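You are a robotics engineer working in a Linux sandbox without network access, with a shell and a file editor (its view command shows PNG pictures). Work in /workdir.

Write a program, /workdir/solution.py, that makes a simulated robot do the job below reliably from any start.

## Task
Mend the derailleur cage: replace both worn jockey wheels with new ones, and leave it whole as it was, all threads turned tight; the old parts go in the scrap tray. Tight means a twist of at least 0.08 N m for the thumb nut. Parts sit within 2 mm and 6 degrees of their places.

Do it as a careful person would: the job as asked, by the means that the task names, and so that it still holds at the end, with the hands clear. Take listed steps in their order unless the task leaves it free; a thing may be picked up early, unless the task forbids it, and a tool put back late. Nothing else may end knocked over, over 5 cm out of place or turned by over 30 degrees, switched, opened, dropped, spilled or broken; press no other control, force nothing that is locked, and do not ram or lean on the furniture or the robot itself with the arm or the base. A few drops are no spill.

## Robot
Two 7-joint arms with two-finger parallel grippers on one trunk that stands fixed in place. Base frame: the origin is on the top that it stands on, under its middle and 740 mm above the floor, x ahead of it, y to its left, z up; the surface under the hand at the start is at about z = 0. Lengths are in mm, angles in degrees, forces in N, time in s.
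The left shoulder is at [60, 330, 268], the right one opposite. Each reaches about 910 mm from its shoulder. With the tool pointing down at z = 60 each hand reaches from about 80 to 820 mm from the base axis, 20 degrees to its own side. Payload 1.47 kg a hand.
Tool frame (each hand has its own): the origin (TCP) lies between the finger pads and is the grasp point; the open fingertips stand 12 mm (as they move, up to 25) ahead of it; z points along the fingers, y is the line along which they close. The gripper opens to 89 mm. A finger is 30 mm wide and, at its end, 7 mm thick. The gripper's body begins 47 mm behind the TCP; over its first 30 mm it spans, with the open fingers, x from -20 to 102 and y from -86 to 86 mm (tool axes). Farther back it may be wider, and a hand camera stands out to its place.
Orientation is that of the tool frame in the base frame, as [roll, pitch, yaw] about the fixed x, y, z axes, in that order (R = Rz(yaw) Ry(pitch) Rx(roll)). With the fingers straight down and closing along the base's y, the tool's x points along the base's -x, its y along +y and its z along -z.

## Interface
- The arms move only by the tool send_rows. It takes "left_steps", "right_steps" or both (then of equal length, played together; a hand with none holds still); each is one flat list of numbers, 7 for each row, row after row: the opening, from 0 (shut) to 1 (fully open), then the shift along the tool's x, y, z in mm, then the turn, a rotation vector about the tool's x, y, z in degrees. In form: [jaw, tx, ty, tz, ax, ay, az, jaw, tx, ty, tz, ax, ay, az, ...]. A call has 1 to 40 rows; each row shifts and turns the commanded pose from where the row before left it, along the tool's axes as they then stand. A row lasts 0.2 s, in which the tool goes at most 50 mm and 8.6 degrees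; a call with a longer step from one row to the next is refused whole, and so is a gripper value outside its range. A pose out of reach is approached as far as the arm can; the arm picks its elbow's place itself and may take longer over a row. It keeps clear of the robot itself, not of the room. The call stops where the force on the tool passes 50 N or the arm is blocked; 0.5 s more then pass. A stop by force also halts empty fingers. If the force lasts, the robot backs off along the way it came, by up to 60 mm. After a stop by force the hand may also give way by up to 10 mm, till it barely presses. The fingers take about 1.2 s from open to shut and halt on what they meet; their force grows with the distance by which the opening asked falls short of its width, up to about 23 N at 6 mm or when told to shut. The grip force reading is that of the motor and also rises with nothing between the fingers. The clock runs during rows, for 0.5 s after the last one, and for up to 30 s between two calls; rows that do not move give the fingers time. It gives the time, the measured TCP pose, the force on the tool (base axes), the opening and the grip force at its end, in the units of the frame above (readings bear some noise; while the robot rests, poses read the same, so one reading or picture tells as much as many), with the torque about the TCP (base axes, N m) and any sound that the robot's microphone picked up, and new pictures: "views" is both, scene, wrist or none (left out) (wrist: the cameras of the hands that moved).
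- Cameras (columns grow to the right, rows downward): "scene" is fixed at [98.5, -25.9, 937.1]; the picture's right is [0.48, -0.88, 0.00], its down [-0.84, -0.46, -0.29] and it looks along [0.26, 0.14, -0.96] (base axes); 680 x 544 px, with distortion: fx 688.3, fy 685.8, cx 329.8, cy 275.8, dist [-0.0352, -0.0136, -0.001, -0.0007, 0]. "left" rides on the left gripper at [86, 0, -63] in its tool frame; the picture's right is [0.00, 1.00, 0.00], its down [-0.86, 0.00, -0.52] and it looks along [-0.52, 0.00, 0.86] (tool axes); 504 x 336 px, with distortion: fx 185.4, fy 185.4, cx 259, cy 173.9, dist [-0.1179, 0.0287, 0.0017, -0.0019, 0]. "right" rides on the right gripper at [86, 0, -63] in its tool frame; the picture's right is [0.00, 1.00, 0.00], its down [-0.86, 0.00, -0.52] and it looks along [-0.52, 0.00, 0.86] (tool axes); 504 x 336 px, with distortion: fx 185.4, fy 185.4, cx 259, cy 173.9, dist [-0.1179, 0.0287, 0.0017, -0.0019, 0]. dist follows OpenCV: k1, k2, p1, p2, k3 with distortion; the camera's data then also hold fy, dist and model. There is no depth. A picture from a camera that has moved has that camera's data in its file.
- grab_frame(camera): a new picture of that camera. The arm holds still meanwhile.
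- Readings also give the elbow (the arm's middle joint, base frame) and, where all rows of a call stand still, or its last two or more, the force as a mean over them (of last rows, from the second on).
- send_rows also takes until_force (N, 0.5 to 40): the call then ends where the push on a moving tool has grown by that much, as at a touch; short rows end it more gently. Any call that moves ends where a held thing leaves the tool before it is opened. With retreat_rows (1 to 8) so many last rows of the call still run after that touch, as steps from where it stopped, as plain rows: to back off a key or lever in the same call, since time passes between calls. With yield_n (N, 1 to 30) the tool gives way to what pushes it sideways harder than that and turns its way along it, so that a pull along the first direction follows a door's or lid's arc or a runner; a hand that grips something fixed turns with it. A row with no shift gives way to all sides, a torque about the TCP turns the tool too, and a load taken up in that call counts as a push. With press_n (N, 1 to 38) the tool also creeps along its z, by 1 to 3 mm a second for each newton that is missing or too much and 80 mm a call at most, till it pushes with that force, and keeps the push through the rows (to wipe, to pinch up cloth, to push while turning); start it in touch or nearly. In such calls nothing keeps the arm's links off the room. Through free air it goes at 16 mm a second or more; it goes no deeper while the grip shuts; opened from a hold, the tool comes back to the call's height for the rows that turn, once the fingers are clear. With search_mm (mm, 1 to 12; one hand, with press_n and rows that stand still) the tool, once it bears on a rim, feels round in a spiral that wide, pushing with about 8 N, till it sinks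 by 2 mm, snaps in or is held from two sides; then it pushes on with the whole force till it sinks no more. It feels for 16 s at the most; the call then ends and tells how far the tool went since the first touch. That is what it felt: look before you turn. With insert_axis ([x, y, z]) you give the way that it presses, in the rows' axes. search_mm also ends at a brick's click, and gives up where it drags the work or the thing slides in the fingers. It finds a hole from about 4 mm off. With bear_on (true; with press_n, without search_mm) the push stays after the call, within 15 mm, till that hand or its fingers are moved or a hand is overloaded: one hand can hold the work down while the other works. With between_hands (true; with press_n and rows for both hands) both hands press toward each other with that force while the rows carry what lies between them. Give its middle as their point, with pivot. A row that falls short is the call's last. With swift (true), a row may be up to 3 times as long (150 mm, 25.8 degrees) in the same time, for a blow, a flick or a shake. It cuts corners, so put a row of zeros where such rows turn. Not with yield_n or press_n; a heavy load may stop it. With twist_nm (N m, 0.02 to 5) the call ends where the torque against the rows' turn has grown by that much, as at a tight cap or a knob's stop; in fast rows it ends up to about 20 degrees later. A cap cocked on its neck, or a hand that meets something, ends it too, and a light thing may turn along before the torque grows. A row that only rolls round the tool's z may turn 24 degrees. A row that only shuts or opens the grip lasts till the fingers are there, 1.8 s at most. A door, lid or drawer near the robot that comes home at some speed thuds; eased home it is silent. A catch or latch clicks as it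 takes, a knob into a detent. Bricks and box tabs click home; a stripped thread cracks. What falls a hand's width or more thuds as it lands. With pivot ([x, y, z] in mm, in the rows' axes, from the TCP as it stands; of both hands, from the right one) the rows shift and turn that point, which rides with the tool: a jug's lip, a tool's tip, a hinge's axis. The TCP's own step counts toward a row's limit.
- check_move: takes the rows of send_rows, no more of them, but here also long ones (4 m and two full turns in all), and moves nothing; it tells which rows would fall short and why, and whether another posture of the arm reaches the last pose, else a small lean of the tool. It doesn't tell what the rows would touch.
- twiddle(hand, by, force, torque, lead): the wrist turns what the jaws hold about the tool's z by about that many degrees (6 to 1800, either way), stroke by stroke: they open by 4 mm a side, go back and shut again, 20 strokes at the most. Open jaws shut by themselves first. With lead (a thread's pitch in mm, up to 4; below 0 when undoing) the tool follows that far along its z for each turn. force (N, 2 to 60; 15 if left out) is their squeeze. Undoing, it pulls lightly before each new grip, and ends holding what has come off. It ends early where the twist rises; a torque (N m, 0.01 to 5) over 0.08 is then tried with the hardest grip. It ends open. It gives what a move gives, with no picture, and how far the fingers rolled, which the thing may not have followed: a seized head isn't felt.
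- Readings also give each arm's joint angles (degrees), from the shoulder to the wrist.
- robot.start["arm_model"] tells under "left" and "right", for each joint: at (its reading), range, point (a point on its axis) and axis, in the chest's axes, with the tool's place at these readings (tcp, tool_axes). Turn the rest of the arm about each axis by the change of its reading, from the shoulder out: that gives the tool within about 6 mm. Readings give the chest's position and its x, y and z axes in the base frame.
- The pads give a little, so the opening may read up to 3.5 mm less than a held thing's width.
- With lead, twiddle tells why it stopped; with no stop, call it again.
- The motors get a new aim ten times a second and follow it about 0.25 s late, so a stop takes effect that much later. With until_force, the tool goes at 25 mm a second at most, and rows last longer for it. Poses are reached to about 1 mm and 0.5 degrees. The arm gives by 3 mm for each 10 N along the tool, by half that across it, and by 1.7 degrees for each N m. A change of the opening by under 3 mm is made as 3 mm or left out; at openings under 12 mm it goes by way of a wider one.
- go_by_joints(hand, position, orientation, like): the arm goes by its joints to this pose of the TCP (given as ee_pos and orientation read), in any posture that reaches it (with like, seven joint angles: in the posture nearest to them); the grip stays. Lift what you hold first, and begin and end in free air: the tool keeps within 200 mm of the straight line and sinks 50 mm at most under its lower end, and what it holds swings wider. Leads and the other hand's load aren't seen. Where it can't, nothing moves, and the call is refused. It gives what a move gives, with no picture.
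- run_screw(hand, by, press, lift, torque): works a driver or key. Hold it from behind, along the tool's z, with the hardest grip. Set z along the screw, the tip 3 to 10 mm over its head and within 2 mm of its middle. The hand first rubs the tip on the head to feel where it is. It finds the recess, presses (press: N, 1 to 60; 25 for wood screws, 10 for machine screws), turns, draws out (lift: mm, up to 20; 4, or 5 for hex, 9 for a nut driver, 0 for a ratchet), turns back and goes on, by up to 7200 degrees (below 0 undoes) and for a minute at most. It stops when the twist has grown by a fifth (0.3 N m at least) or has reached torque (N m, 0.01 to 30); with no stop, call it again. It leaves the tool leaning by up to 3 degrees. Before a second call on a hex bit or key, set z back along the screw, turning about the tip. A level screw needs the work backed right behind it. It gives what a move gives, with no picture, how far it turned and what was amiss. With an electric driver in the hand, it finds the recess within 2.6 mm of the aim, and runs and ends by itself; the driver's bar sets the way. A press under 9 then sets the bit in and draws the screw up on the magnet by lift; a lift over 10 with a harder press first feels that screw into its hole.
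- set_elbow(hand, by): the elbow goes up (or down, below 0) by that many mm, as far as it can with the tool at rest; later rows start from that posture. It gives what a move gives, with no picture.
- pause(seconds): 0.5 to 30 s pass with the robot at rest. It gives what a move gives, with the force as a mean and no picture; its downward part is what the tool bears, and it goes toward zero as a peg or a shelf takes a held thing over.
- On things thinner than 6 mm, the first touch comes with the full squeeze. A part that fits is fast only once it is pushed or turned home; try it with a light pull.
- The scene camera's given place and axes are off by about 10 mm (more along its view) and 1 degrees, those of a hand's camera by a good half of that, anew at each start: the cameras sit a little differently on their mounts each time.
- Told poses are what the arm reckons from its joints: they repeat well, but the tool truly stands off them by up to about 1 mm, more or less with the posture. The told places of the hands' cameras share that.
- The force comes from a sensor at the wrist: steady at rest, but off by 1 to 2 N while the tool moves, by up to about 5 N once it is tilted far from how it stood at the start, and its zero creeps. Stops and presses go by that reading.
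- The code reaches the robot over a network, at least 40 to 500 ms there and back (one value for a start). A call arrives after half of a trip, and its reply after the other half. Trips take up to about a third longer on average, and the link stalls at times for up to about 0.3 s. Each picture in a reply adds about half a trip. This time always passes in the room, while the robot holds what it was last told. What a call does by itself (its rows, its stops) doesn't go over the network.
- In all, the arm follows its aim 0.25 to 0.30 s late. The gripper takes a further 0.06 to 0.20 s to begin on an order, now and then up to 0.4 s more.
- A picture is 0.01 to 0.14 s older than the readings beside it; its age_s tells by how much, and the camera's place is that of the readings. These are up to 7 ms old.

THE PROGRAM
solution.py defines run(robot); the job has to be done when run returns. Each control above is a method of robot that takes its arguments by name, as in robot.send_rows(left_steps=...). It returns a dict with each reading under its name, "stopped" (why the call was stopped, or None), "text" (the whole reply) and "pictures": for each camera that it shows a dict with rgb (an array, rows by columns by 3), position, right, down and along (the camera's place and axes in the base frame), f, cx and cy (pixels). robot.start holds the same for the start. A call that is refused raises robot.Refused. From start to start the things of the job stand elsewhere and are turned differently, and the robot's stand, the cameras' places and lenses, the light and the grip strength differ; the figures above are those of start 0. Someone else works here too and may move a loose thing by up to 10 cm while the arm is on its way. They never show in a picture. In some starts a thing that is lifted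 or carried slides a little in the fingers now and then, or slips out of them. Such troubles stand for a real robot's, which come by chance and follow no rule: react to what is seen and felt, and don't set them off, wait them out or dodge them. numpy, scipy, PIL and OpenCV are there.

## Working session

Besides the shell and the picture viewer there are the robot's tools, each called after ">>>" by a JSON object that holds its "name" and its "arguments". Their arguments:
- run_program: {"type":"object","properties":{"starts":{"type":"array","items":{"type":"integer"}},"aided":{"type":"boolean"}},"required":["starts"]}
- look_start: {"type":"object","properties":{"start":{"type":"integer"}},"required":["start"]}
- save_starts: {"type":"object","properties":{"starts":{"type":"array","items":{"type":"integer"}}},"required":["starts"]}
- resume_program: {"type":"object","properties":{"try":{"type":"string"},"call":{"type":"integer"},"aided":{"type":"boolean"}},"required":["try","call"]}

Start 0 reads:
clock: 0.0
left_ee_pos: [344.0, 309.6, 360.3]
left_orientation: [180.0, 0.2, 179.9]
left_force: [0.0, 0.0, 0.0]
left_moment: [0.0, 0.0, 0.0]
left_width: 88.7
left_finger_force: 0.0
left_joint angles: [68.3, -53.3, -35.6, 125.6, -28.5, 100.4, -140.7]
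left_elbow: [11.1, 535.9, 477.1]
right_ee_pos: [462.9, -16.2, 321.6]
right_orientation: [179.9, 0.1, -180.0]
right_force: [0.0, 0.0, 0.0]
right_moment: [0.0, 0.0, 0.0]
right_width: 88.7
right_finger_force: 0.1
right_joint angles: [25.3, 6.3, 13.5, 94.3, -1.5, 79.5, -141.0]
right_elbow: [129.9, -283.9, 553.9]
chest position: [-0.2, 0.2, 267.9]
chest axes: [[1.0, 0.0, 0.0], [0.0, 1.0, 0.0], [0.0, 0.0, 1.0]]
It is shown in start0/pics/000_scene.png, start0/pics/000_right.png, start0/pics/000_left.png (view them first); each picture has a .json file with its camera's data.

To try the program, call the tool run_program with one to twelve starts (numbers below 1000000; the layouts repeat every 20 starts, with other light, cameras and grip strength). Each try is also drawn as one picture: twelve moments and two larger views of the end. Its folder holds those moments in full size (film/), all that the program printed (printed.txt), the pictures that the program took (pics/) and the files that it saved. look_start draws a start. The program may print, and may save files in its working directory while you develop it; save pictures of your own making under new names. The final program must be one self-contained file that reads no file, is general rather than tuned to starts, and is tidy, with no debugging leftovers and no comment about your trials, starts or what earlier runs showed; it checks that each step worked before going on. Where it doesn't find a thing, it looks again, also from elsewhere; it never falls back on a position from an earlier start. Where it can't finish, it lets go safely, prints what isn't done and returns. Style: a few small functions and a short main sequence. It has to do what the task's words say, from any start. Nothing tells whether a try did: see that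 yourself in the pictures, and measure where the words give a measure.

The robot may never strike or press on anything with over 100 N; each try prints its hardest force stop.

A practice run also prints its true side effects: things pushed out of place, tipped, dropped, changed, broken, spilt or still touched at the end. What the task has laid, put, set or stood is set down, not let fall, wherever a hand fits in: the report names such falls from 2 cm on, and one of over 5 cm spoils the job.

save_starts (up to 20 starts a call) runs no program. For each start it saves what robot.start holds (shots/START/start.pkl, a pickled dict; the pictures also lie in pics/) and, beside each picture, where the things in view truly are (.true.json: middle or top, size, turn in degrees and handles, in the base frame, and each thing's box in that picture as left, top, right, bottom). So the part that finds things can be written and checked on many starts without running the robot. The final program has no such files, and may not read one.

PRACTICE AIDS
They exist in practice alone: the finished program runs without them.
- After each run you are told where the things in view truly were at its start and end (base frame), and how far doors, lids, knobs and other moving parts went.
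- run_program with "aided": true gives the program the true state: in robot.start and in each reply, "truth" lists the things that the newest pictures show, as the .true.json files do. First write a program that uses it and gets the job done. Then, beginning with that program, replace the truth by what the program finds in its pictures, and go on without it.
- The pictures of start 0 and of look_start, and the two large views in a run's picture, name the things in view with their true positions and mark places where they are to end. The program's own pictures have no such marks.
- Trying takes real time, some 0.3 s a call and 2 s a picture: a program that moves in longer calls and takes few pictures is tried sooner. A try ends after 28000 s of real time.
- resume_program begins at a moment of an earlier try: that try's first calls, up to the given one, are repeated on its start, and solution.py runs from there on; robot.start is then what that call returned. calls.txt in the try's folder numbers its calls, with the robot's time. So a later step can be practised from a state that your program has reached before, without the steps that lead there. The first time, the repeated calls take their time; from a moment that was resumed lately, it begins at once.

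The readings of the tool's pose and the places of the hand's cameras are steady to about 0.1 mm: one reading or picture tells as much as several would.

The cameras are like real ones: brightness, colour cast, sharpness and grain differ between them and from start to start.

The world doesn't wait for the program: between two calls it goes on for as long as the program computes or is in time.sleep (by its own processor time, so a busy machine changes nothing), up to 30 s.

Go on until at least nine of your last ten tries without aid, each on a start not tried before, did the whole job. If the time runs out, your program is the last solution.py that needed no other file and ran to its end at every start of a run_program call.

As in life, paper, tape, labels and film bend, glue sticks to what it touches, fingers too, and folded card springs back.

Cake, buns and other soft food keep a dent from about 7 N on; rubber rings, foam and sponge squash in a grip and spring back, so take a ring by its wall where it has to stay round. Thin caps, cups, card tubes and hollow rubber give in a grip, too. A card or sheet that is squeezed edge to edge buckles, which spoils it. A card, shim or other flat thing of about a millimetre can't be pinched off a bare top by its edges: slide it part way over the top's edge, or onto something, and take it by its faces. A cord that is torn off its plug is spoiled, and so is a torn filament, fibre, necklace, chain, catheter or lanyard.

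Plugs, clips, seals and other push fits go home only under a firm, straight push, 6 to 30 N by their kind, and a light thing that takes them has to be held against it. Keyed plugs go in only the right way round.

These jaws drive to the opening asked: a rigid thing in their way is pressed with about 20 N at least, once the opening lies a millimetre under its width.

```bash
cd /workdir; ls -laR . | head -50; for f in start0/pics/*.json; do echo $f; cat $f; echo; done; nproc; free -g; python3 -c "import cv2, scipy, numpy; print(cv2.__version__, scipy.__version__, numpy.__version__)"
```

```text
.:
total 16
drwxr-xr-x  4 agent agent 4096 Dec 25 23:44 .
drwxr-xr-x 22 root  root  4096 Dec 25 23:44 ..
drwxr-xr-x  2 agent agent 4096 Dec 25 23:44 pics
drwxr-xr-x  3 agent agent 4096 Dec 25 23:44 start0

./pics:
total 8
drwxr-xr-x 2 agent agent 4096 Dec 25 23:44 .
drwxr-xr-x 4 agent agent 4096 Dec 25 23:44 ..

./start0:
total 12
drwxr-xr-x 3 agent agent 4096 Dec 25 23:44 .
drwxr-xr-x 4 agent agent 4096 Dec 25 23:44 ..
drwxr-xr-x 2 agent agent 4096 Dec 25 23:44 pics

./start0/pics:
total 1184
drwxr-xr-x 2 agent agent   4096 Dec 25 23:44 .
drwxr-xr-x 3 agent agent   4096 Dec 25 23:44 ..
-rw-r--r-- 1 agent agent    270 Jan  1  1970 000_left.json
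-rw-r--r-- 1 agent agent 254895 Jan  1  1970 000_left.png
-rw-r--r-- 1 agent agent    271 Jan  1  1970 000_right.json
-rw-r--r-- 1 agent agent 284493 Jan  1  1970 000_right.png
-rw-r--r-- 1 agent agent    274 Jan  1  1970 000_scene.json
-rw-r--r-- 1 agent agent 645207 Jan  1  1970 000_scene.png
start0/pics/000_left.json
{"position": [257.4, 309.2, 423.5], "right": [0.0034, 1.0, 0.0006], "down": [0.854, -0.0032, 0.5202], "along": [0.5202, -0.0013, -0.854], "f": 185.4, "cx": 259.0, "cy": 173.9, "fy": 185.4, "dist": [-0.1179, 0.0287, 0.0017, -0.0019, 0], "model": "radial", "age_s": 0.092}
start0/pics/000_right.json
{"position": [377.2, -17.2, 385.1], "right": [0.0015, 1.0, 0.0019], "down": [0.8549, -0.0023, 0.5187], "along": [0.5187, 0.0008, -0.8549], "f": 185.4, "cx": 259.0, "cy": 173.9, "fy": 185.4, "dist": [-0.1179, 0.0287, 0.0017, -0.0019, 0], "model": "radial", "age_s": 0.106}
start0/pics/000_scene.json
{"position": [98.5, -25.9, 937.1], "right": [0.4807, -0.8769, 0.0], "down": [-0.8388, -0.4598, -0.2915], "along": [0.2556, 0.1401, -0.9566], "f": 688.3, "cx": 329.8, "cy": 275.8, "fy": 685.8, "dist": [-0.0352, -0.0136, -0.001, -0.0007, 0], "model": "radial", "age_s": 0.084}
2
               total        used        free      shared  buff/cache   available
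Mem:               3           0           3           0           0           3
Swap:              0           0           0
4.12.0 1.16.1 2.3.5
```

View /workdir/start0/pics/000_scene.png

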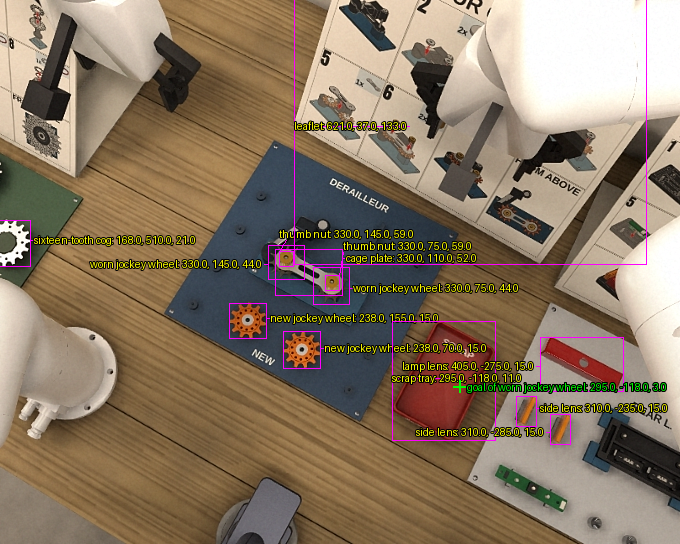

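View /workdir/start0/pics/000_right.png

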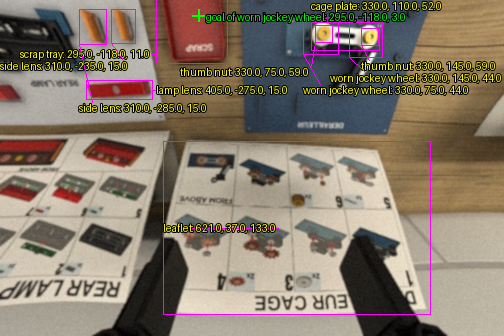

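View /workdir/start0/pics/000_left.png

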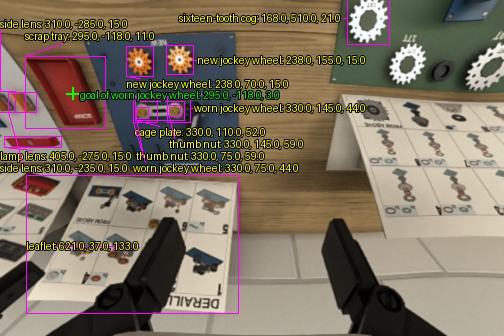

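>>> {"name": "save_starts", "arguments": {"starts": [0,1,2,3,4,5,6,7,8,9,10,11,12,13,14,15,16,17,18,19]}}

```text
shots/0: start.pkl, pics/000_scene.true.json, pics/000_right.true.json, pics/000_left.true.json
shots/1: start.pkl, pics/000_scene.true.json, pics/000_right.true.json, pics/000_left.true.json
shots/2: start.pkl, pics/000_scene.true.json, pics/000_right.true.json, pics/000_left.true.json
shots/3: start.pkl, pics/000_scene.true.json, pics/000_right.true.json, pics/000_left.true.json
shots/4: start.pkl, pics/000_scene.true.json, pics/000_right.true.json, pics/000_left.true.json
shots/5: start.pkl, pics/000_scene.true.json, pics/000_right.true.json, pics/000_left.true.json
shots/6: start.pkl, pics/000_scene.true.json, pics/000_right.true.json, pics/000_left.true.json
shots/7: start.pkl, pics/000_scene.true.json, pics/000_right.true.json, pics/000_left.true.json
shots/8: start.pkl, pics/000_scene.true.json, pics/000_right.true.json, pics/000_left.true.json
shots/9: start.pkl, pics/000_scene.true.json, pics/000_right.true.json, pics/000_left.true.json
shots/10: start.pkl, pics/000_scene.true.json, pics/000_right.true.json, pics/000_left.true.json
shots/11: start.pkl, pics/000_scene.true.json, pics/000_right.true.json, pics/000_left.true.json
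shots/12: start.pkl, pics/000_scene.true.json, pics/000_right.true.json, pics/000_left.true.json
shots/13: start.pkl, pics/000_scene.true.json, pics/000_right.true.json, pics/000_left.true.json
shots/14: start.pkl, pics/000_scene.true.json, pics/000_right.true.json, pics/000_left.true.json
shots/15: start.pkl, pics/000_scene.true.json, pics/000_right.true.json, pics/000_left.true.json
shots/16: start.pkl, pics/000_scene.true.json, pics/000_right.true.json, pics/000_left.true.json
shots/17: start.pkl, pics/000_scene.true.json, pics/000_right.true.json, pics/000_left.true.json
shots/18: start.pkl, pics/000_scene.true.json, pics/000_right.true.json, pics/000_left.true.json
shots/19: start.pkl, pics/000_scene.true.json, pics/000_right.true.json, pics/000_left.true.json
```

```bash
cd /workdir; ls -la shots/0 shots/0/pics; cat shots/0/pics/000_scene.true.json; echo; python3 -c "
import pickle
s=pickle.load(open('shots/0/start.pkl','rb'))
for k,v in s.items():
    if k=='pictures':
        for c,p in v.items():
            print(c,{a:(b if a!='rgb' else b.shape) for a,b in p.items()})
    else: print(k,repr(v))
"
```

```text
shots/0:
total 2096
drwxr-xr-x  3 agent agent    4096 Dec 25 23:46 .
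drwxr-xr-x 22 agent agent    4096 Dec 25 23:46 ..
drwxr-xr-x  2 agent agent    4096 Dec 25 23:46 pics
-rw-r--r--  1 agent agent 2130736 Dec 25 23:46 start.pkl

shots/0/pics:
total 1164
drwxr-xr-x 2 agent agent   4096 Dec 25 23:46 .
drwxr-xr-x 3 agent agent   4096 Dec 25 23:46 ..
-rw-r--r-- 1 agent agent    270 Jan  1  1970 000_left.json
-rw-r--r-- 1 agent agent 236955 Jan  1  1970 000_left.png
-rw-r--r-- 1 agent agent   2275 Jan  1  1970 000_left.true.json
-rw-r--r-- 1 agent agent    271 Jan  1  1970 000_right.json
-rw-r--r-- 1 agent agent 279833 Jan  1  1970 000_right.png
-rw-r--r-- 1 agent agent   2186 Jan  1  1970 000_right.true.json
-rw-r--r-- 1 agent agent    274 Jan  1  1970 000_scene.json
-rw-r--r-- 1 agent agent 637220 Jan  1  1970 000_scene.png
-rw-r--r-- 1 agent agent   2293 Jan  1  1970 000_scene.true.json
{"time_s": 0.0, "things": [{"name": "new jockey wheel", "centre": [238.0, 155.0, 15.0], "size": [48.0, 49.0, 6.0], "yaw": -90.0, "tilt": 0, "foot_top_z": [12.0, 18.0], "box": [229, 303, 266, 338]}, {"name": "new jockey wheel", "centre": [238.0, 70.0, 15.0], "size": [48.0, 49.0, 6.0], "yaw": -90.0, "tilt": 0, "foot_top_z": [12.0, 18.0], "box": [283, 331, 320, 368]}, {"name": "cage plate", "centre": [330.0, 110.0, 52.0], "size": [100.0, 30.0, 3.0], "yaw": -90.0, "tilt": 0, "foot_top_z": [51.0, 54.0], "box": [275, 249, 342, 295]}, {"name": "thumb nut", "centre": [330.0, 145.0, 59.0], "size": [18.0, 18.0, 10.0], "yaw": -90.0, "tilt": 0, "foot_top_z": [54.0, 64.0], "box": [279, 251, 293, 266]}, {"name": "thumb nut", "centre": [330.0, 75.0, 59.0], "size": [18.0, 18.0, 10.0], "yaw": -90.0, "tilt": 0, "foot_top_z": [54.0, 64.0], "box": [325, 275, 339, 290]}, {"name": "worn jockey wheel", "centre": [330.0, 145.0, 44.0], "size": [48.0, 49.0, 6.0], "yaw": -90.0, "tilt":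 0, "foot_top_z": [41.0, 47.0], "box": [268, 245, 304, 279]}, {"name": "worn jockey wheel", "centre": [330.0, 75.0, 44.0], "size": [48.0, 49.0, 6.0], "yaw": -90.0, "tilt": 0, "foot_top_z": [41.0, 47.0], "box": [313, 267, 349, 304]}, {"name": "scrap tray", "top": [295.0, -118.0, 3.0], "size": [80.0, 130.0], "yaw": -90.0}, {"name": "leaflet", "centre": [621.0, 37.0, 133.0], "size": [420.0, 193.0, 265.0], "yaw": -93.0, "tilt": 0, "foot_top_z": [0.0, 265.0], "box": [294, -9, 646, 264]}, {"name": "scrap tray", "centre": [295.0, -118.0, 11.0], "size": [90.0, 140.0, 22.0], "yaw": -90.0, "tilt": 0, "foot_top_z": [0.0, 22.0], "box": [392, 321, 495, 440]}, {"name": "lamp lens", "centre": [405.0, -275.0, 15.0], "size": [109.0, 24.0, 22.0], "yaw": -90.0, "tilt": 0, "foot_top_z": [4.0, 26.0], "box": [540, 337, 623, 391]}, {"name": "side lens", "centre": [310.0, -235.0, 15.0], "size": [6.0, 39.0, 22.0], "yaw": -90.0, "tilt": 0, "foot_top_z": [4.0, 26.0], "box": [516, 396, 536, 426]}, {"name": "sixteen-tooth cog", "centre": [168.0, 510.0, 21.0], "size": [69.0, 69.0, 2.0], "yaw": -90.0, "tilt": 0, "foot_top_z": [20.0, 22.0], "box": [-20, 220, 30, 266]}, {"name": "side lens", "centre": [310.0, -285.0, 15.0], "size": [6.0, 39.0, 22.0], "yaw": -90.0, "tilt": 0, "foot_top_z": [4.0, 26.0], "box": [550, 414, 570, 444]}]}
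stopped None
text 'clock: 0.0\nleft_ee_pos: [344.0, 309.6, 360.3]\nleft_orientation: [180.0, 0.2, 179.9]\nleft_force: [0.0, 0.0, 0.0]\nleft_moment: [0.0, 0.0, 0.0]\nleft_width: 88.7\nleft_finger_force: 0.0\nleft_joint angles: [68.3, -53.3, -35.6, 125.6, -28.5, 100.4, -140.7]\nleft_elbow: [11.1, 535.9, 477.1]\nright_ee_pos: [462.9, -16.2, 321.6]\nright_orientation: [179.9, 0.1, -180.0]\nright_force: [0.0, 0.0, 0.0]\nright_moment: [0.0, 0.0, 0.0]\nright_width: 88.7\nright_finger_force: 0.1\nright_joint angles: [25.3, 6.3, 13.5, 94.3, -1.5, 79.5, -141.0]\nright_elbow: [129.9, -283.9, 553.9]\nchest position: [-0.2, 0.2, 267.9]\nchest axes: [[1.0, 0.0, 0.0], [0.0, 1.0, 0.0], [0.0, 0.0, 1.0]]'
clock 0.0
left_ee_pos [344.0, 309.6, 360.3]
left_orientation [180.0, 0.2, 179.9]
left_force [0.0, 0.0, 0.0]
left_moment [0.0, 0.0, 0.0]
left_width 88.7
left_finger_force 0.0
left_joint angles [68.3, -53.3, -35.6, 125.6, -28.5, 100.4, -140.7]
left_elbow [11.1, 535.9, 477.1]
right_ee_pos [462.9, -16.2, 321.6]
right_orientation [179.9, 0.1, -180.0]
right_force [0.0, 0.0, 0.0]
right_moment [0.0, 0.0, 0.0]
right_width 88.7
right_finger_force 0.1
right_joint angles [25.3, 6.3, 13.5, 94.3, -1.5, 79.5, -141.0]
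right_elbow [129.9, -283.9, 553.9]
chest position [-0.2, 0.2, 267.9]
chest axes [[1.0, 0.0, 0.0], [0.0, 1.0, 0.0], [0.0, 0.0, 1.0]]
scene {'position': array([ 98.5, -25.9, 937.1]), 'right': array([ 0.4807, -0.8769,  0.    ]), 'down': array([-0.8388, -0.4598, -0.2915]), 'along': array([ 0.2556,  0.1401, -0.9566]), 'f': 688.3, 'cx': 329.8, 'cy': 275.8, 'fy': 685.8, 'dist': array([-0.0352, -0.0136, -0.001 , -0.0007,  0.    ]), 'model': 'radial', 'age_s': 0.084, 'rgb': (544, 680, 3)}
right {'position': array([377.2, -17.2, 385.1]), 'right': array([0.0015, 1.    , 0.0019]), 'down': array([ 0.8549, -0.0023,  0.5187]), 'along': array([ 5.187e-01,  8.000e-04, -8.549e-01]), 'f': 185.4, 'cx': 259.0, 'cy': 173.9, 'fy': 185.4, 'dist': array([-0.1179,  0.0287,  0.0017, -0.0019,  0.    ]), 'model': 'radial', 'age_s': 0.106, 'rgb': (336, 504, 3)}
left {'position': array([257.4, 309.2, 423.5]), 'right': array([3.4e-03, 1.0e+00, 6.0e-04]), 'down': array([ 0.854 , -0.0032,  0.5202]), 'along': array([ 0.5202, -0.0013, -0.854 ]), 'f': 185.4, 'cx': 259.0, 'cy': 173.9, 'fy': 185.4, 'dist': array([-0.1179,  0.0287,  0.0017, -0.0019,  0.    ]), 'model': 'radial', 'age_s': 0.092, 'rgb': (336, 504, 3)}
arm_model {'left': {'at': [68.28, -53.28, -35.61, 125.61, -28.46, 100.36, -140.66], 'range': [[-175.0, 175.0], [-116.0, 118.0], [-175.0, 175.0], [-3.0, 181.0], [-175.0, 175.0], [-95.0, 178.0], [-175.0, 175.0]], 'point': [[60.0, 330.0, 0.0], [60.0, 330.0, 0.0], [-26.9, 548.2, 175.2], [10.9, 535.8, 209.4], [284.6, 357.8, 338.8], [284.6, 357.8, 338.8], [343.6, 309.5, 241.9]], 'axis': [[0.0, 0.0, -1.0], [0.929, 0.37, 0.0], [0.2966, -0.7447, -0.5978], [0.6265, 0.6242, -0.4667], [-0.7587, 0.6255, -0.1818], [0.6358, 0.7718, 0.0021], [-0.0029, -0.0003, 1.0]], 'slides': [False, False, False, False, False, False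, False], 'tcp': [344.0, 309.6, 92.1], 'tool_axes': [[-1.0, 0.0025, -0.0029], [0.0025, 1.0, 0.0003], [0.0029, 0.0003, -1.0]]}, 'right': {'at': [25.32, 6.27, 13.48, 94.31, -1.47, 79.5, -140.97], 'range': [[-175.0, 175.0], [-116.0, 118.0], [-175.0, 175.0], [-3.0, 181.0], [-175.0, 175.0], [-95.0, 178.0], [-175.0, 175.0]], 'point': [[60.0, -330.0, 0.0], [60.0, -330.0, 0.0], [88.9, -316.3, 291.3], [129.6, -283.6, 285.7], [403.6, -64.4, 300.1], [403.6, -64.4, 300.1], [462.7, -16.5, 203.2]], 'axis': [[0.0, 0.0, 1.0], [-0.4276, 0.904, 0.0], [0.0987, 0.0467, 0.994], [-0.6252, 0.78, 0.0254], [0.7646, 0.6187, -0.1806], [-0.6291, 0.7774, 0.0002], [0.0011, 0.0012, -1.0]], 'slides': [False, False, False, False, False, False, False], 'tcp': [462.9, -16.3, 53.4], 'tool_axes': [[-1.0, 0.0008, -0.0011], [0.0008, 1.0, 0.0012], [0.0011, 0.0012, -1.0]]}}
```

```bash
cd /workdir; python3 -c "
import pickle, numpy as np, cv2
ims=[]
for i in range(20):
    s=pickle.load(open(f'shots/{i}/start.pkl','rb'))
    im=s['pictures']['scene']['rgb'][:,:,::-1].copy()
    cv2.putText(im,str(i),(10,40),0,1.2,(0,255,255),3)
    ims.append(im)
    print(i,im.shape,s['pictures']['scene']['position'],s['left_ee_pos'],s['right_ee_pos'])
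for k in range(4):
    g=ims[k*6:k*6+6]
    while len(g)<6: g.append(np.zeros_like(ims[0]))
    cv2.imwrite(f'/tmp/m{k}.png',np.vstack([np.hstack(g[:3]),np.hstack(g[3:])]))
"
```

```text
0 (544, 680, 3) [ 98.5 -25.9 937.1] [344.0, 309.6, 360.3] [462.9, -16.2, 321.6]
1 (544, 680, 3) [-204.5  425.   635.7] [413.9, 205.9, 306.8] [381.5, -92.1, 322.3]
2 (544, 680, 3) [123.7 -12.8 926.5] [402.7, 411.3, 314.9] [463.0, 10.9, 365.3]
3 (544, 680, 3) [-93.6  -5.9 772. ] [393.2, 243.9, 302.2] [376.5, -108.3, 299.4]
4 (544, 680, 3) [ 88.8 -68.  934.8] [385.8, 254.7, 312.6] [381.5, -89.2, 298.5]
5 (544, 680, 3) [ 96.   57.  966.4] [376.7, 270.4, 340.5] [437.3, -150.8, 278.2]
6 (544, 680, 3) [-43.3 175.1 902.7] [393.8, 363.7, 306.7] [462.4, -28.5, 302.5]
7 (544, 680, 3) [ 136.  -112.6  904.3] [361.4, 390.4, 341.0] [389.9, 37.4, 358.8]
8 (544, 680, 3) [-24.4  57.7 952.7] [476.8, 415.4, 310.3] [383.3, -80.1, 351.3]
9 (544, 680, 3) [ 21.3 -54.6 926.7] [454.9, 404.0, 272.3] [389.9, -32.8, 300.1]
10 (544, 680, 3) [-23.3  30.6 910.4] [355.9, 295.7, 338.5] [386.3, -62.8, 349.1]
11 (544, 680, 3) [ 80.9 -32.2 960.9] [325.8, 217.1, 372.4] [383.0, -81.4, 357.9]
12 (544, 680, 3) [-33.7  -6.6 894.3] [377.3, 268.2, 325.9] [388.3, -50.9, 309.0]
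13 (544, 680, 3) [162.5 246.9 932.6] [436.2, 307.7, 267.0] [389.6, -40.2, 293.6]
14 (544, 680, 3) [ 50.6 129.5 939.4] [343.9, 309.7, 359.3] [389.7, -41.0, 320.5]
15 (544, 680, 3) [ 95.  143.9 938. ] [379.2, 265.7, 355.8] [318.9, -28.1, 364.7]
16 (544, 680, 3) [ -4.5  86.8 909.7] [386.1, 254.5, 342.8] [389.1, -39.5, 284.3]
17 (544, 680, 3) [-42.5  -8.8 900.1] [364.5, 284.8, 357.3] [496.2, -55.2, 349.6]
18 (544, 680, 3) [ 33.4   4.2 957.2] [312.7, 235.4, 372.8] [389.0, -47.6, 326.5]
19 (544, 680, 3) [103.6 -49.7 942.5] [405.9, 347.1, 306.7] [502.6, -25.6, 273.5]
```

View /tmp/m0.png

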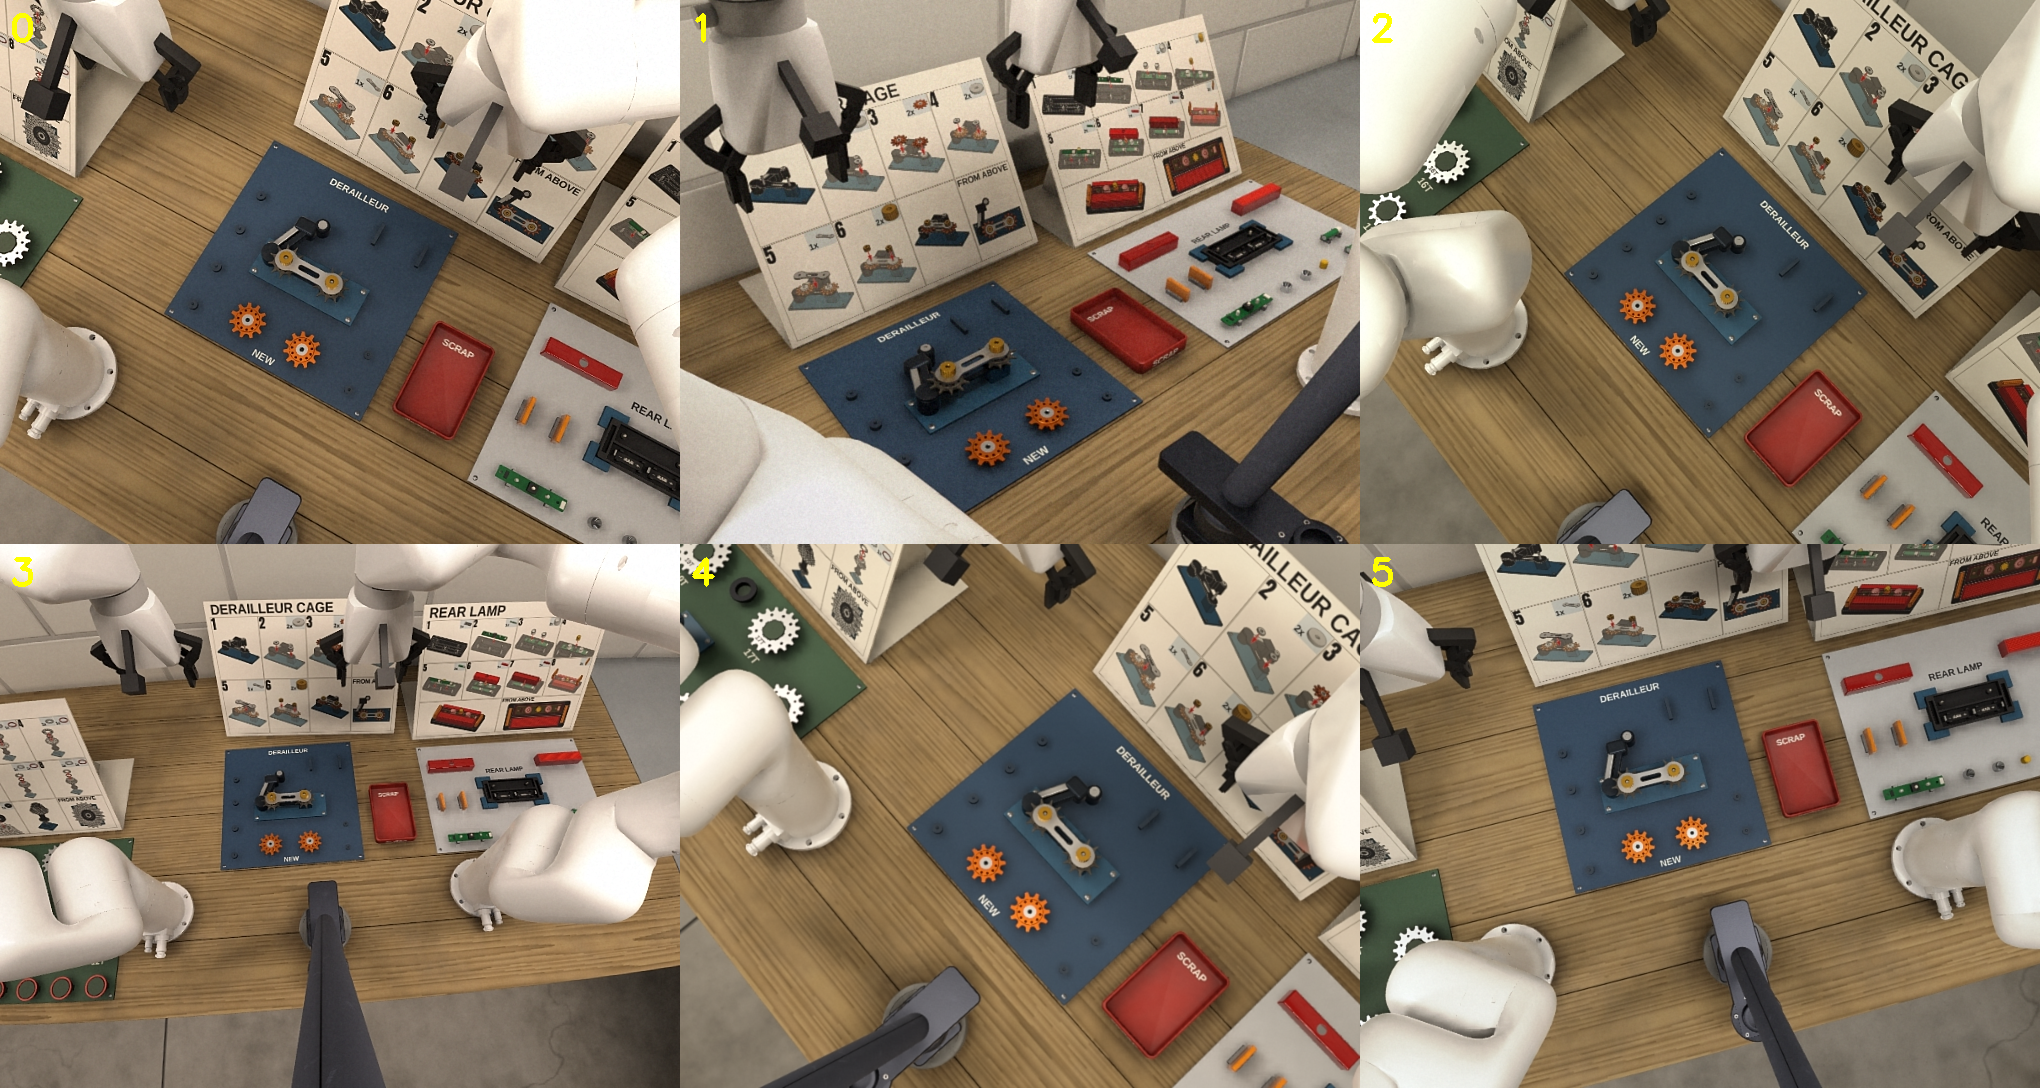

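```bash
cd /workdir; python3 -c "
import json
for i in range(20):
    seen={}
    for c in ['scene','left','right']:
        for t in json.load(open(f'shots/{i}/pics/000_{c}.true.json'))['things']:
            k=(t['name'],tuple(t.get('centre',t.get('top'))))
            seen.setdefault(k,(t,[]))[1].append(c[0])
    print('---',i)
    for k,(t,c) in sorted(seen.items()):
        if any(w in k[0] for w in ['jockey','cage','thumb','scrap','leaflet']) and 'centre' in t: print('  ',k,t['size'],t['yaw'],''.join(c))
" | head -130
```

```text
--- 0
   ('cage plate', (330.0, 110.0, 52.0)) [100.0, 30.0, 3.0] -90.0 slr
   ('leaflet', (621.0, 37.0, 133.0)) [420.0, 193.0, 265.0] -93.0 slr
   ('new jockey wheel', (238.0, 70.0, 15.0)) [48.0, 49.0, 6.0] -90.0 slr
   ('new jockey wheel', (238.0, 155.0, 15.0)) [48.0, 49.0, 6.0] -90.0 slr
   ('scrap tray', (295.0, -118.0, 11.0)) [90.0, 140.0, 22.0] -90.0 slr
   ('thumb nut', (330.0, 75.0, 59.0)) [18.0, 18.0, 10.0] -90.0 slr
   ('thumb nut', (330.0, 145.0, 59.0)) [18.0, 18.0, 10.0] -90.0 slr
   ('worn jockey wheel', (330.0, 75.0, 44.0)) [48.0, 49.0, 6.0] -90.0 slr
   ('worn jockey wheel', (330.0, 145.0, 44.0)) [48.0, 49.0, 6.0] -90.0 slr
--- 1
   ('cage plate', (330.0, 60.0, 52.0)) [100.0, 30.0, 3.0] -90.0 slr
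   ('leaflet', (633.0, -1.0, 133.0)) [420.0, 193.0, 265.0] -89.0 slr
   ('new jockey wheel', (238.0, 20.0, 15.0)) [48.0, 49.0, 6.0] -90.0 slr
   ('new jockey wheel', (238.0, 105.0, 15.0)) [48.0, 49.0, 6.0] -90.0 slr
   ('scrap tray', (295.0, -168.0, 11.0)) [90.0, 140.0, 22.0] -90.0 slr
   ('thumb nut', (330.0, 25.0, 59.0)) [18.0, 18.0, 10.0] -90.0 slr
   ('thumb nut', (330.0, 95.0, 59.0)) [18.0, 18.0, 10.0] -90.0 slr
   ('worn jockey wheel', (330.0, 25.0, 44.0)) [48.0, 49.0, 6.0] -90.0 slr
   ('worn jockey wheel', (330.0, 95.0, 44.0)) [48.0, 49.0, 6.0] -90.0 slr
--- 2
   ('cage plate', (330.0, 160.0, 52.0)) [100.0, 30.0, 3.0] -90.0 slr
   ('leaflet', (399.0, 750.0, 133.0)) [420.0, 193.0, 265.0] -90.0 slr
   ('leaflet', (625.0, 140.0, 133.0)) [420.0, 193.0, 265.0] -92.0 slr
   ('new jockey wheel', (238.0, 120.0, 15.0)) [48.0, 49.0, 6.0] -90.0 slr
   ('new jockey wheel', (238.0, 205.0, 15.0)) [48.0, 49.0, 6.0] -90.0 slr
   ('scrap tray', (295.0, -68.0, 11.0)) [90.0, 140.0, 22.0] -90.0 slr
   ('thumb nut', (330.0, 125.0, 59.0)) [18.0, 18.0, 10.0] -90.0 slr
   ('thumb nut', (330.0, 195.0, 59.0)) [18.0, 18.0, 10.0] -90.0 slr
   ('worn jockey wheel', (330.0, 125.0, 44.0)) [48.0, 49.0, 6.0] -90.0 slr
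   ('worn jockey wheel', (330.0, 195.0, 44.0)) [48.0, 49.0, 6.0] -90.0 slr
--- 3
   ('cage plate', (280.0, 60.0, 52.0)) [100.0, 30.0, 3.0] -90.0 slr
   ('leaflet', (539.0, -460.0, 133.0)) [420.0, 193.0, 265.0] -90.0 slr
   ('leaflet', (574.0, -3.0, 133.0)) [420.0, 193.0, 265.0] -93.0 slr
   ('new jockey wheel', (188.0, 20.0, 15.0)) [48.0, 49.0, 6.0] -90.0 slr
   ('new jockey wheel', (188.0, 105.0, 15.0)) [48.0, 49.0, 6.0] -90.0 slr
   ('scrap tray', (245.0, -168.0, 11.0)) [90.0, 140.0, 22.0] -90.0 slr
   ('thumb nut', (280.0, 25.0, 59.0)) [18.0, 18.0, 10.0] -90.0 slr
   ('thumb nut', (280.0, 95.0, 59.0)) [18.0, 18.0, 10.0] -90.0 slr
   ('worn jockey wheel', (280.0, 25.0, 44.0)) [48.0, 49.0, 6.0] -90.0 slr
   ('worn jockey wheel', (280.0, 95.0, 44.0)) [48.0, 49.0, 6.0] -90.0 slr
--- 4
   ('cage plate', (280.0, 60.0, 52.0)) [100.0, 30.0, 3.0] -90.0 slr
   ('leaflet', (569.0, 1.0, 133.0)) [420.0, 193.0, 265.0] -93.0 slr
   ('new jockey wheel', (188.0, 20.0, 15.0)) [48.0, 49.0, 6.0] -90.0 slr
   ('new jockey wheel', (188.0, 105.0, 15.0)) [48.0, 49.0, 6.0] -90.0 slr
   ('scrap tray', (245.0, -168.0, 11.0)) [90.0, 140.0, 22.0] -90.0 slr
   ('thumb nut', (280.0, 25.0, 59.0)) [18.0, 18.0, 10.0] -90.0 slr
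   ('thumb nut', (280.0, 95.0, 59.0)) [18.0, 18.0, 10.0] -90.0 slr
   ('worn jockey wheel', (280.0, 25.0, 44.0)) [48.0, 49.0, 6.0] -90.0 slr
   ('worn jockey wheel', (280.0, 95.0, 44.0)) [48.0, 49.0, 6.0] -90.0 slr
--- 5
   ('cage plate', (280.0, 60.0, 52.0)) [100.0, 30.0, 3.0] -90.0 slr
   ('leaflet', (539.0, -460.0, 133.0)) [420.0, 193.0, 265.0] -90.0 slr
   ('leaflet', (578.0, -5.0, 133.0)) [420.0, 193.0, 265.0] -89.0 slr
   ('new jockey wheel', (188.0, 20.0, 15.0)) [48.0, 49.0, 6.0] -90.0 slr
   ('new jockey wheel', (188.0, 105.0, 15.0)) [48.0, 49.0, 6.0] -90.0 slr
   ('scrap tray', (245.0, -168.0, 11.0)) [90.0, 140.0, 22.0] -90.0 slr
   ('thumb nut', (280.0, 25.0, 59.0)) [18.0, 18.0, 10.0] -90.0 slr
   ('thumb nut', (280.0, 95.0, 59.0)) [18.0, 18.0, 10.0] -90.0 slr
   ('worn jockey wheel', (280.0, 25.0, 44.0)) [48.0, 49.0, 6.0] -90.0 slr
   ('worn jockey wheel', (280.0, 95.0, 44.0)) [48.0, 49.0, 6.0] -90.0 slr
--- 6
   ('cage plate', (330.0, 110.0, 52.0)) [100.0, 30.0, 3.0] -90.0 slr
   ('leaflet', (399.0, 700.0, 133.0)) [420.0, 193.0, 265.0] -90.0 slr
   ('leaflet', (622.0, 71.0, 133.0)) [420.0, 193.0, 265.0] -91.0 slr
   ('new jockey wheel', (238.0, 70.0, 15.0)) [48.0, 49.0, 6.0] -90.0 slr
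   ('new jockey wheel', (238.0, 155.0, 15.0)) [48.0, 49.0, 6.0] -90.0 slr
   ('scrap tray', (295.0, -118.0, 11.0)) [90.0, 140.0, 22.0] -90.0 slr
   ('thumb nut', (330.0, 75.0, 59.0)) [18.0, 18.0, 10.0] -90.0 slr
   ('thumb nut', (330.0, 145.0, 59.0)) [18.0, 18.0, 10.0] -90.0 slr
   ('worn jockey wheel', (330.0, 75.0, 44.0)) [48.0, 49.0, 6.0] -90.0 slr
   ('worn jockey wheel', (330.0, 145.0, 44.0)) [48.0, 49.0, 6.0] -90.0 slr
--- 7
   ('cage plate', (330.0, 160.0, 52.0)) [100.0, 30.0, 3.0] -90.0 slr
   ('leaflet', (398.0, 750.0, 133.0)) [420.0, 193.0, 265.0] -90.0 slr
   ('leaflet', (623.0, 151.0, 133.0)) [420.0, 193.0, 265.0] -90.0 slr
   ('new jockey wheel', (238.0, 120.0, 15.0)) [48.0, 49.0, 6.0] -90.0 slr
   ('new jockey wheel', (238.0, 205.0, 15.0)) [48.0, 49.0, 6.0] -90.0 slr
   ('scrap tray', (295.0, -68.0, 11.0)) [90.0, 140.0, 22.0] -90.0 slr
   ('thumb nut', (330.0, 125.0, 59.0)) [18.0, 18.0, 10.0] -90.0 slr
   ('thumb nut', (330.0, 195.0, 59.0)) [18.0, 18.0, 10.0] -90.0 slr
   ('worn jockey wheel', (330.0, 125.0, 44.0)) [48.0, 49.0, 6.0] -90.0 slr
   ('worn jockey wheel', (330.0, 195.0, 44.0)) [48.0, 49.0, 6.0] -90.0 slr
--- 8
   ('cage plate', (330.0, 110.0, 52.0)) [100.0, 30.0, 3.0] -90.0 slr
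   ('leaflet', (399.0, 700.0, 133.0)) [420.0, 193.0, 265.0] -90.0 slr
   ('leaflet', (615.0, 44.0, 133.0)) [420.0, 193.0, 265.0] -90.0 slr
   ('new jockey wheel', (238.0, 69.0, 15.0)) [48.0, 49.0, 6.0] -95.0 slr
   ('new jockey wheel', (238.0, 155.0, 15.0)) [48.0, 49.0, 6.0] -90.0 slr
   ('scrap tray', (295.0, -118.0, 11.0)) [90.0, 140.0, 22.0] -90.0 slr
   ('thumb nut', (330.0, 75.0, 59.0)) [18.0, 18.0, 10.0] -90.0 slr
   ('thumb nut', (330.0, 145.0, 59.0)) [18.0, 18.0, 10.0] -90.0 slr
   ('worn jockey wheel', (330.0, 75.0, 44.0)) [48.0, 49.0, 6.0] -90.0 slr
   ('worn jockey wheel', (330.0, 145.0, 44.0)) [48.0, 49.0, 6.0] -90.0 slr
--- 9
   ('cage plate', (330.0, 110.0, 52.0)) [100.0, 30.0, 3.0] -90.0 slr
   ('leaflet', (398.0, 700.0, 133.0)) [420.0, 193.0, 265.0] -90.0 slr
   ('leaflet', (634.0, 175.0, 133.0)) [420.0, 193.0, 265.0] -90.0 slr
   ('new jockey wheel', (238.0, 70.0, 15.0)) [48.0, 49.0, 6.0] -90.0 slr
   ('new jockey wheel', (238.0, 155.0, 15.0)) [48.0, 49.0, 6.0] -90.0 slr
   ('scrap tray', (295.0, -118.0, 11.0)) [90.0, 140.0, 22.0] -90.0 slr
   ('thumb nut', (330.0, 75.0, 59.0)) [18.0, 18.0, 10.0] -90.0 slr
   ('thumb nut', (330.0, 145.0, 59.0)) [18.0, 18.0, 10.0] -90.0 slr
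   ('worn jockey wheel', (330.0, 75.0, 44.0)) [48.0, 49.0, 6.0] -90.0 slr
   ('worn jockey wheel', (330.0, 145.0, 44.0)) [48.0, 49.0, 6.0] -90.0 slr
--- 10
   ('cage plate', (330.0, 110.0, 52.0)) [100.0, 30.0, 3.0] -90.0 slr
   ('leaflet', (621.0, 88.0, 133.0)) [420.0, 193.0, 265.0] -91.0 slr
   ('new jockey wheel', (238.0, 70.0, 15.0)) [48.0, 49.0, 6.0] -90.0 slr
   ('new jockey wheel', (238.0, 155.0, 15.0)) [48.0, 49.0, 6.0] -90.0 slr
   ('scrap tray', (295.0, -118.0, 11.0)) [90.0, 140.0, 22.0] -90.0 slr
   ('thumb nut', (330.0, 75.0, 59.0)) [18.0, 18.0, 10.0] -90.0 slr
   ('thumb nut', (330.0, 145.0, 59.0)) [18.0, 18.0, 10.0] -90.0 slr
   ('worn jockey wheel', (330.0, 75.0, 44.0)) [48.0, 49.0, 6.0] -90.0 slr
   ('worn jockey wheel', (330.0, 145.0, 44.0)) [48.0, 49.0, 6.0] -90.0 slr
--- 11
   ('cage plate', (330.0, 110.0, 52.0)) [100.0, 30.0, 3.0] -90.0 slr
   ('leaflet', (618.0, 75.0, 133.0)) [420.0, 193.0, 265.0] -91.0 slr
   ('new jockey wheel', (238.0, 70.0, 15.0)) [48.0, 49.0, 6.0] -90.0 slr
   ('new jockey wheel', (238.0, 155.0, 15.0)) [48.0, 49.0, 6.0] -90.0 slr
   ('scrap tray', (295.0, -118.0, 11.0)) [90.0, 140.0, 22.0] -90.0 slr
   ('thumb nut', (330.0, 75.0, 59.0)) [18.0, 18.0, 10.0] -90.0 slr
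   ('thumb nut', (330.0, 145.0, 59.0)) [18.0, 18.0, 10.0] -90.0 slr
   ('worn jockey wheel', (330.0, 75.0, 44.0)) [48.0, 49.0, 6.0] -90.0 slr
   ('worn jockey wheel', (330.0, 145.0, 44.0)) [48.0, 49.0, 6.0] -90.0 slr
--- 12
   ('cage plate', (330.0, 110.0, 52.0)) [100.0, 30.0, 3.0] -90.0 slr
   ('leaflet', (621.0, 33.0, 133.0)) [420.0, 193.0, 265.0] -92.0 slr
```

```bash
cd /workdir; python3 -c "
import json
for i in range(20):
    seen={}
    for c in ['scene','left','right']:
        for t in json.load(open(f'shots/{i}/pics/000_{c}.true.json'))['things']:
            k=(t['name'],tuple(t.get('centre',t.get('top'))))
            seen.setdefault(k,(t,[]))[1].append(c[0])
    print(i,[(k[0][:5],k[1][:2],t['yaw']) for k,(t,c) in sorted(seen.items()) if any(w in k[0] for w in ['new j','cage','scrap']) and 'centre' in t], [k[1][:2] for k in seen if k[0]=='leaflet'], set(k[0] for k in seen if 'wash' in k[0] or 'cap' in k[0]))
"
python3 -c "
import cv2
im=cv2.imread('shots/1/pics/000_scene.png')
cv2.imwrite('/tmp/a.png',cv2.resize(im[50:520,40:480],None,fx=3,fy=3,interpolation=cv2.INTER_CUBIC))"
```

```text
0 [('cage ', (330.0, 110.0), -90.0), ('new j', (238.0, 70.0), -90.0), ('new j', (238.0, 155.0), -90.0), ('scrap', (295.0, -118.0), -90.0)] [(621.0, 37.0)] set()
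1 [('cage ', (330.0, 60.0), -90.0), ('new j', (238.0, 20.0), -90.0), ('new j', (238.0, 105.0), -90.0), ('scrap', (295.0, -168.0), -90.0)] [(633.0, -1.0)] set()
2 [('cage ', (330.0, 160.0), -90.0), ('new j', (238.0, 120.0), -90.0), ('new j', (238.0, 205.0), -90.0), ('scrap', (295.0, -68.0), -90.0)] [(625.0, 140.0), (399.0, 750.0)] set()
3 [('cage ', (280.0, 60.0), -90.0), ('new j', (188.0, 20.0), -90.0), ('new j', (188.0, 105.0), -90.0), ('scrap', (245.0, -168.0), -90.0)] [(574.0, -3.0), (539.0, -460.0)] set()
4 [('cage ', (280.0, 60.0), -90.0), ('new j', (188.0, 20.0), -90.0), ('new j', (188.0, 105.0), -90.0), ('scrap', (245.0, -168.0), -90.0)] [(569.0, 1.0)] set()
5 [('cage ', (280.0, 60.0), -90.0), ('new j', (188.0, 20.0), -90.0), ('new j', (188.0, 105.0), -90.0), ('scrap', (245.0, -168.0), -90.0)] [(578.0, -5.0), (539.0, -460.0)] set()
6 [('cage ', (330.0, 110.0), -90.0), ('new j', (238.0, 70.0), -90.0), ('new j', (238.0, 155.0), -90.0), ('scrap', (295.0, -118.0), -90.0)] [(622.0, 71.0), (399.0, 700.0)] set()
7 [('cage ', (330.0, 160.0), -90.0), ('new j', (238.0, 120.0), -90.0), ('new j', (238.0, 205.0), -90.0), ('scrap', (295.0, -68.0), -90.0)] [(623.0, 151.0), (398.0, 750.0)] set()
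8 [('cage ', (330.0, 110.0), -90.0), ('new j', (238.0, 69.0), -95.0), ('new j', (238.0, 155.0), -90.0), ('scrap', (295.0, -118.0), -90.0)] [(615.0, 44.0), (399.0, 700.0)] set()
9 [('cage ', (330.0, 110.0), -90.0), ('new j', (238.0, 70.0), -90.0), ('new j', (238.0, 155.0), -90.0), ('scrap', (295.0, -118.0), -90.0)] [(634.0, 175.0), (398.0, 700.0)] set()
10 [('cage ', (330.0, 110.0), -90.0), ('new j', (238.0, 70.0), -90.0), ('new j', (238.0, 155.0), -90.0), ('scrap', (295.0, -118.0), -90.0)] [(621.0, 88.0)] set()
11 [('cage ', (330.0, 110.0), -90.0), ('new j', (238.0, 70.0), -90.0), ('new j', (238.0, 155.0), -90.0), ('scrap', (295.0, -118.0), -90.0)] [(618.0, 75.0)] set()
12 [('cage ', (330.0, 110.0), -90.0), ('new j', (238.0, 70.0), -90.0), ('new j', (238.0, 155.0), -90.0), ('scrap', (295.0, -118.0), -90.0)] [(621.0, 33.0)] set()
13 [('cage ', (330.0, 110.0), -90.0), ('new j', (238.0, 70.0), -90.0), ('new j', (238.0, 155.0), -90.0), ('scrap', (295.0, -118.0), -90.0)] [(626.0, 51.0), (398.0, 700.0)] set()
14 [('cage ', (330.0, 110.0), -90.0), ('new j', (238.0, 70.0), -90.0), ('new j', (238.0, 155.0), -90.0), ('scrap', (295.0, -118.0), -90.0)] [(627.0, 54.0)] set()
15 [('cage ', (330.0, 110.0), -90.0), ('new j', (238.0, 70.0), -90.0), ('new j', (238.0, 155.0), -90.0), ('scrap', (295.0, -118.0), -90.0)] [(628.0, 54.0)] set()
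16 [('cage ', (330.0, 110.0), -90.0), ('new j', (238.0, 70.0), -90.0), ('new j', (238.0, 155.0), -90.0), ('scrap', (295.0, -118.0), -90.0)] [(616.0, 45.0)] set()
17 [('cage ', (330.0, 110.0), -90.0), ('new j', (238.0, 70.0), -90.0), ('new j', (238.0, 155.0), -90.0), ('scrap', (295.0, -118.0), -90.0)] [(622.0, 95.0)] set()
18 [('cage ', (330.0, 110.0), -90.0), ('new j', (238.0, 70.0), -90.0), ('new j', (238.0, 155.0), -90.0), ('scrap', (295.0, -118.0), -90.0)] [(621.0, 88.0)] set()
19 [('cage ', (330.0, 110.0), -90.0), ('new j', (238.0, 70.0), -90.0), ('new j', (238.0, 155.0), -90.0), ('scrap', (295.0, -118.0), -90.0)] [(628.0, 50.0), (398.0, 700.0)] set()
```

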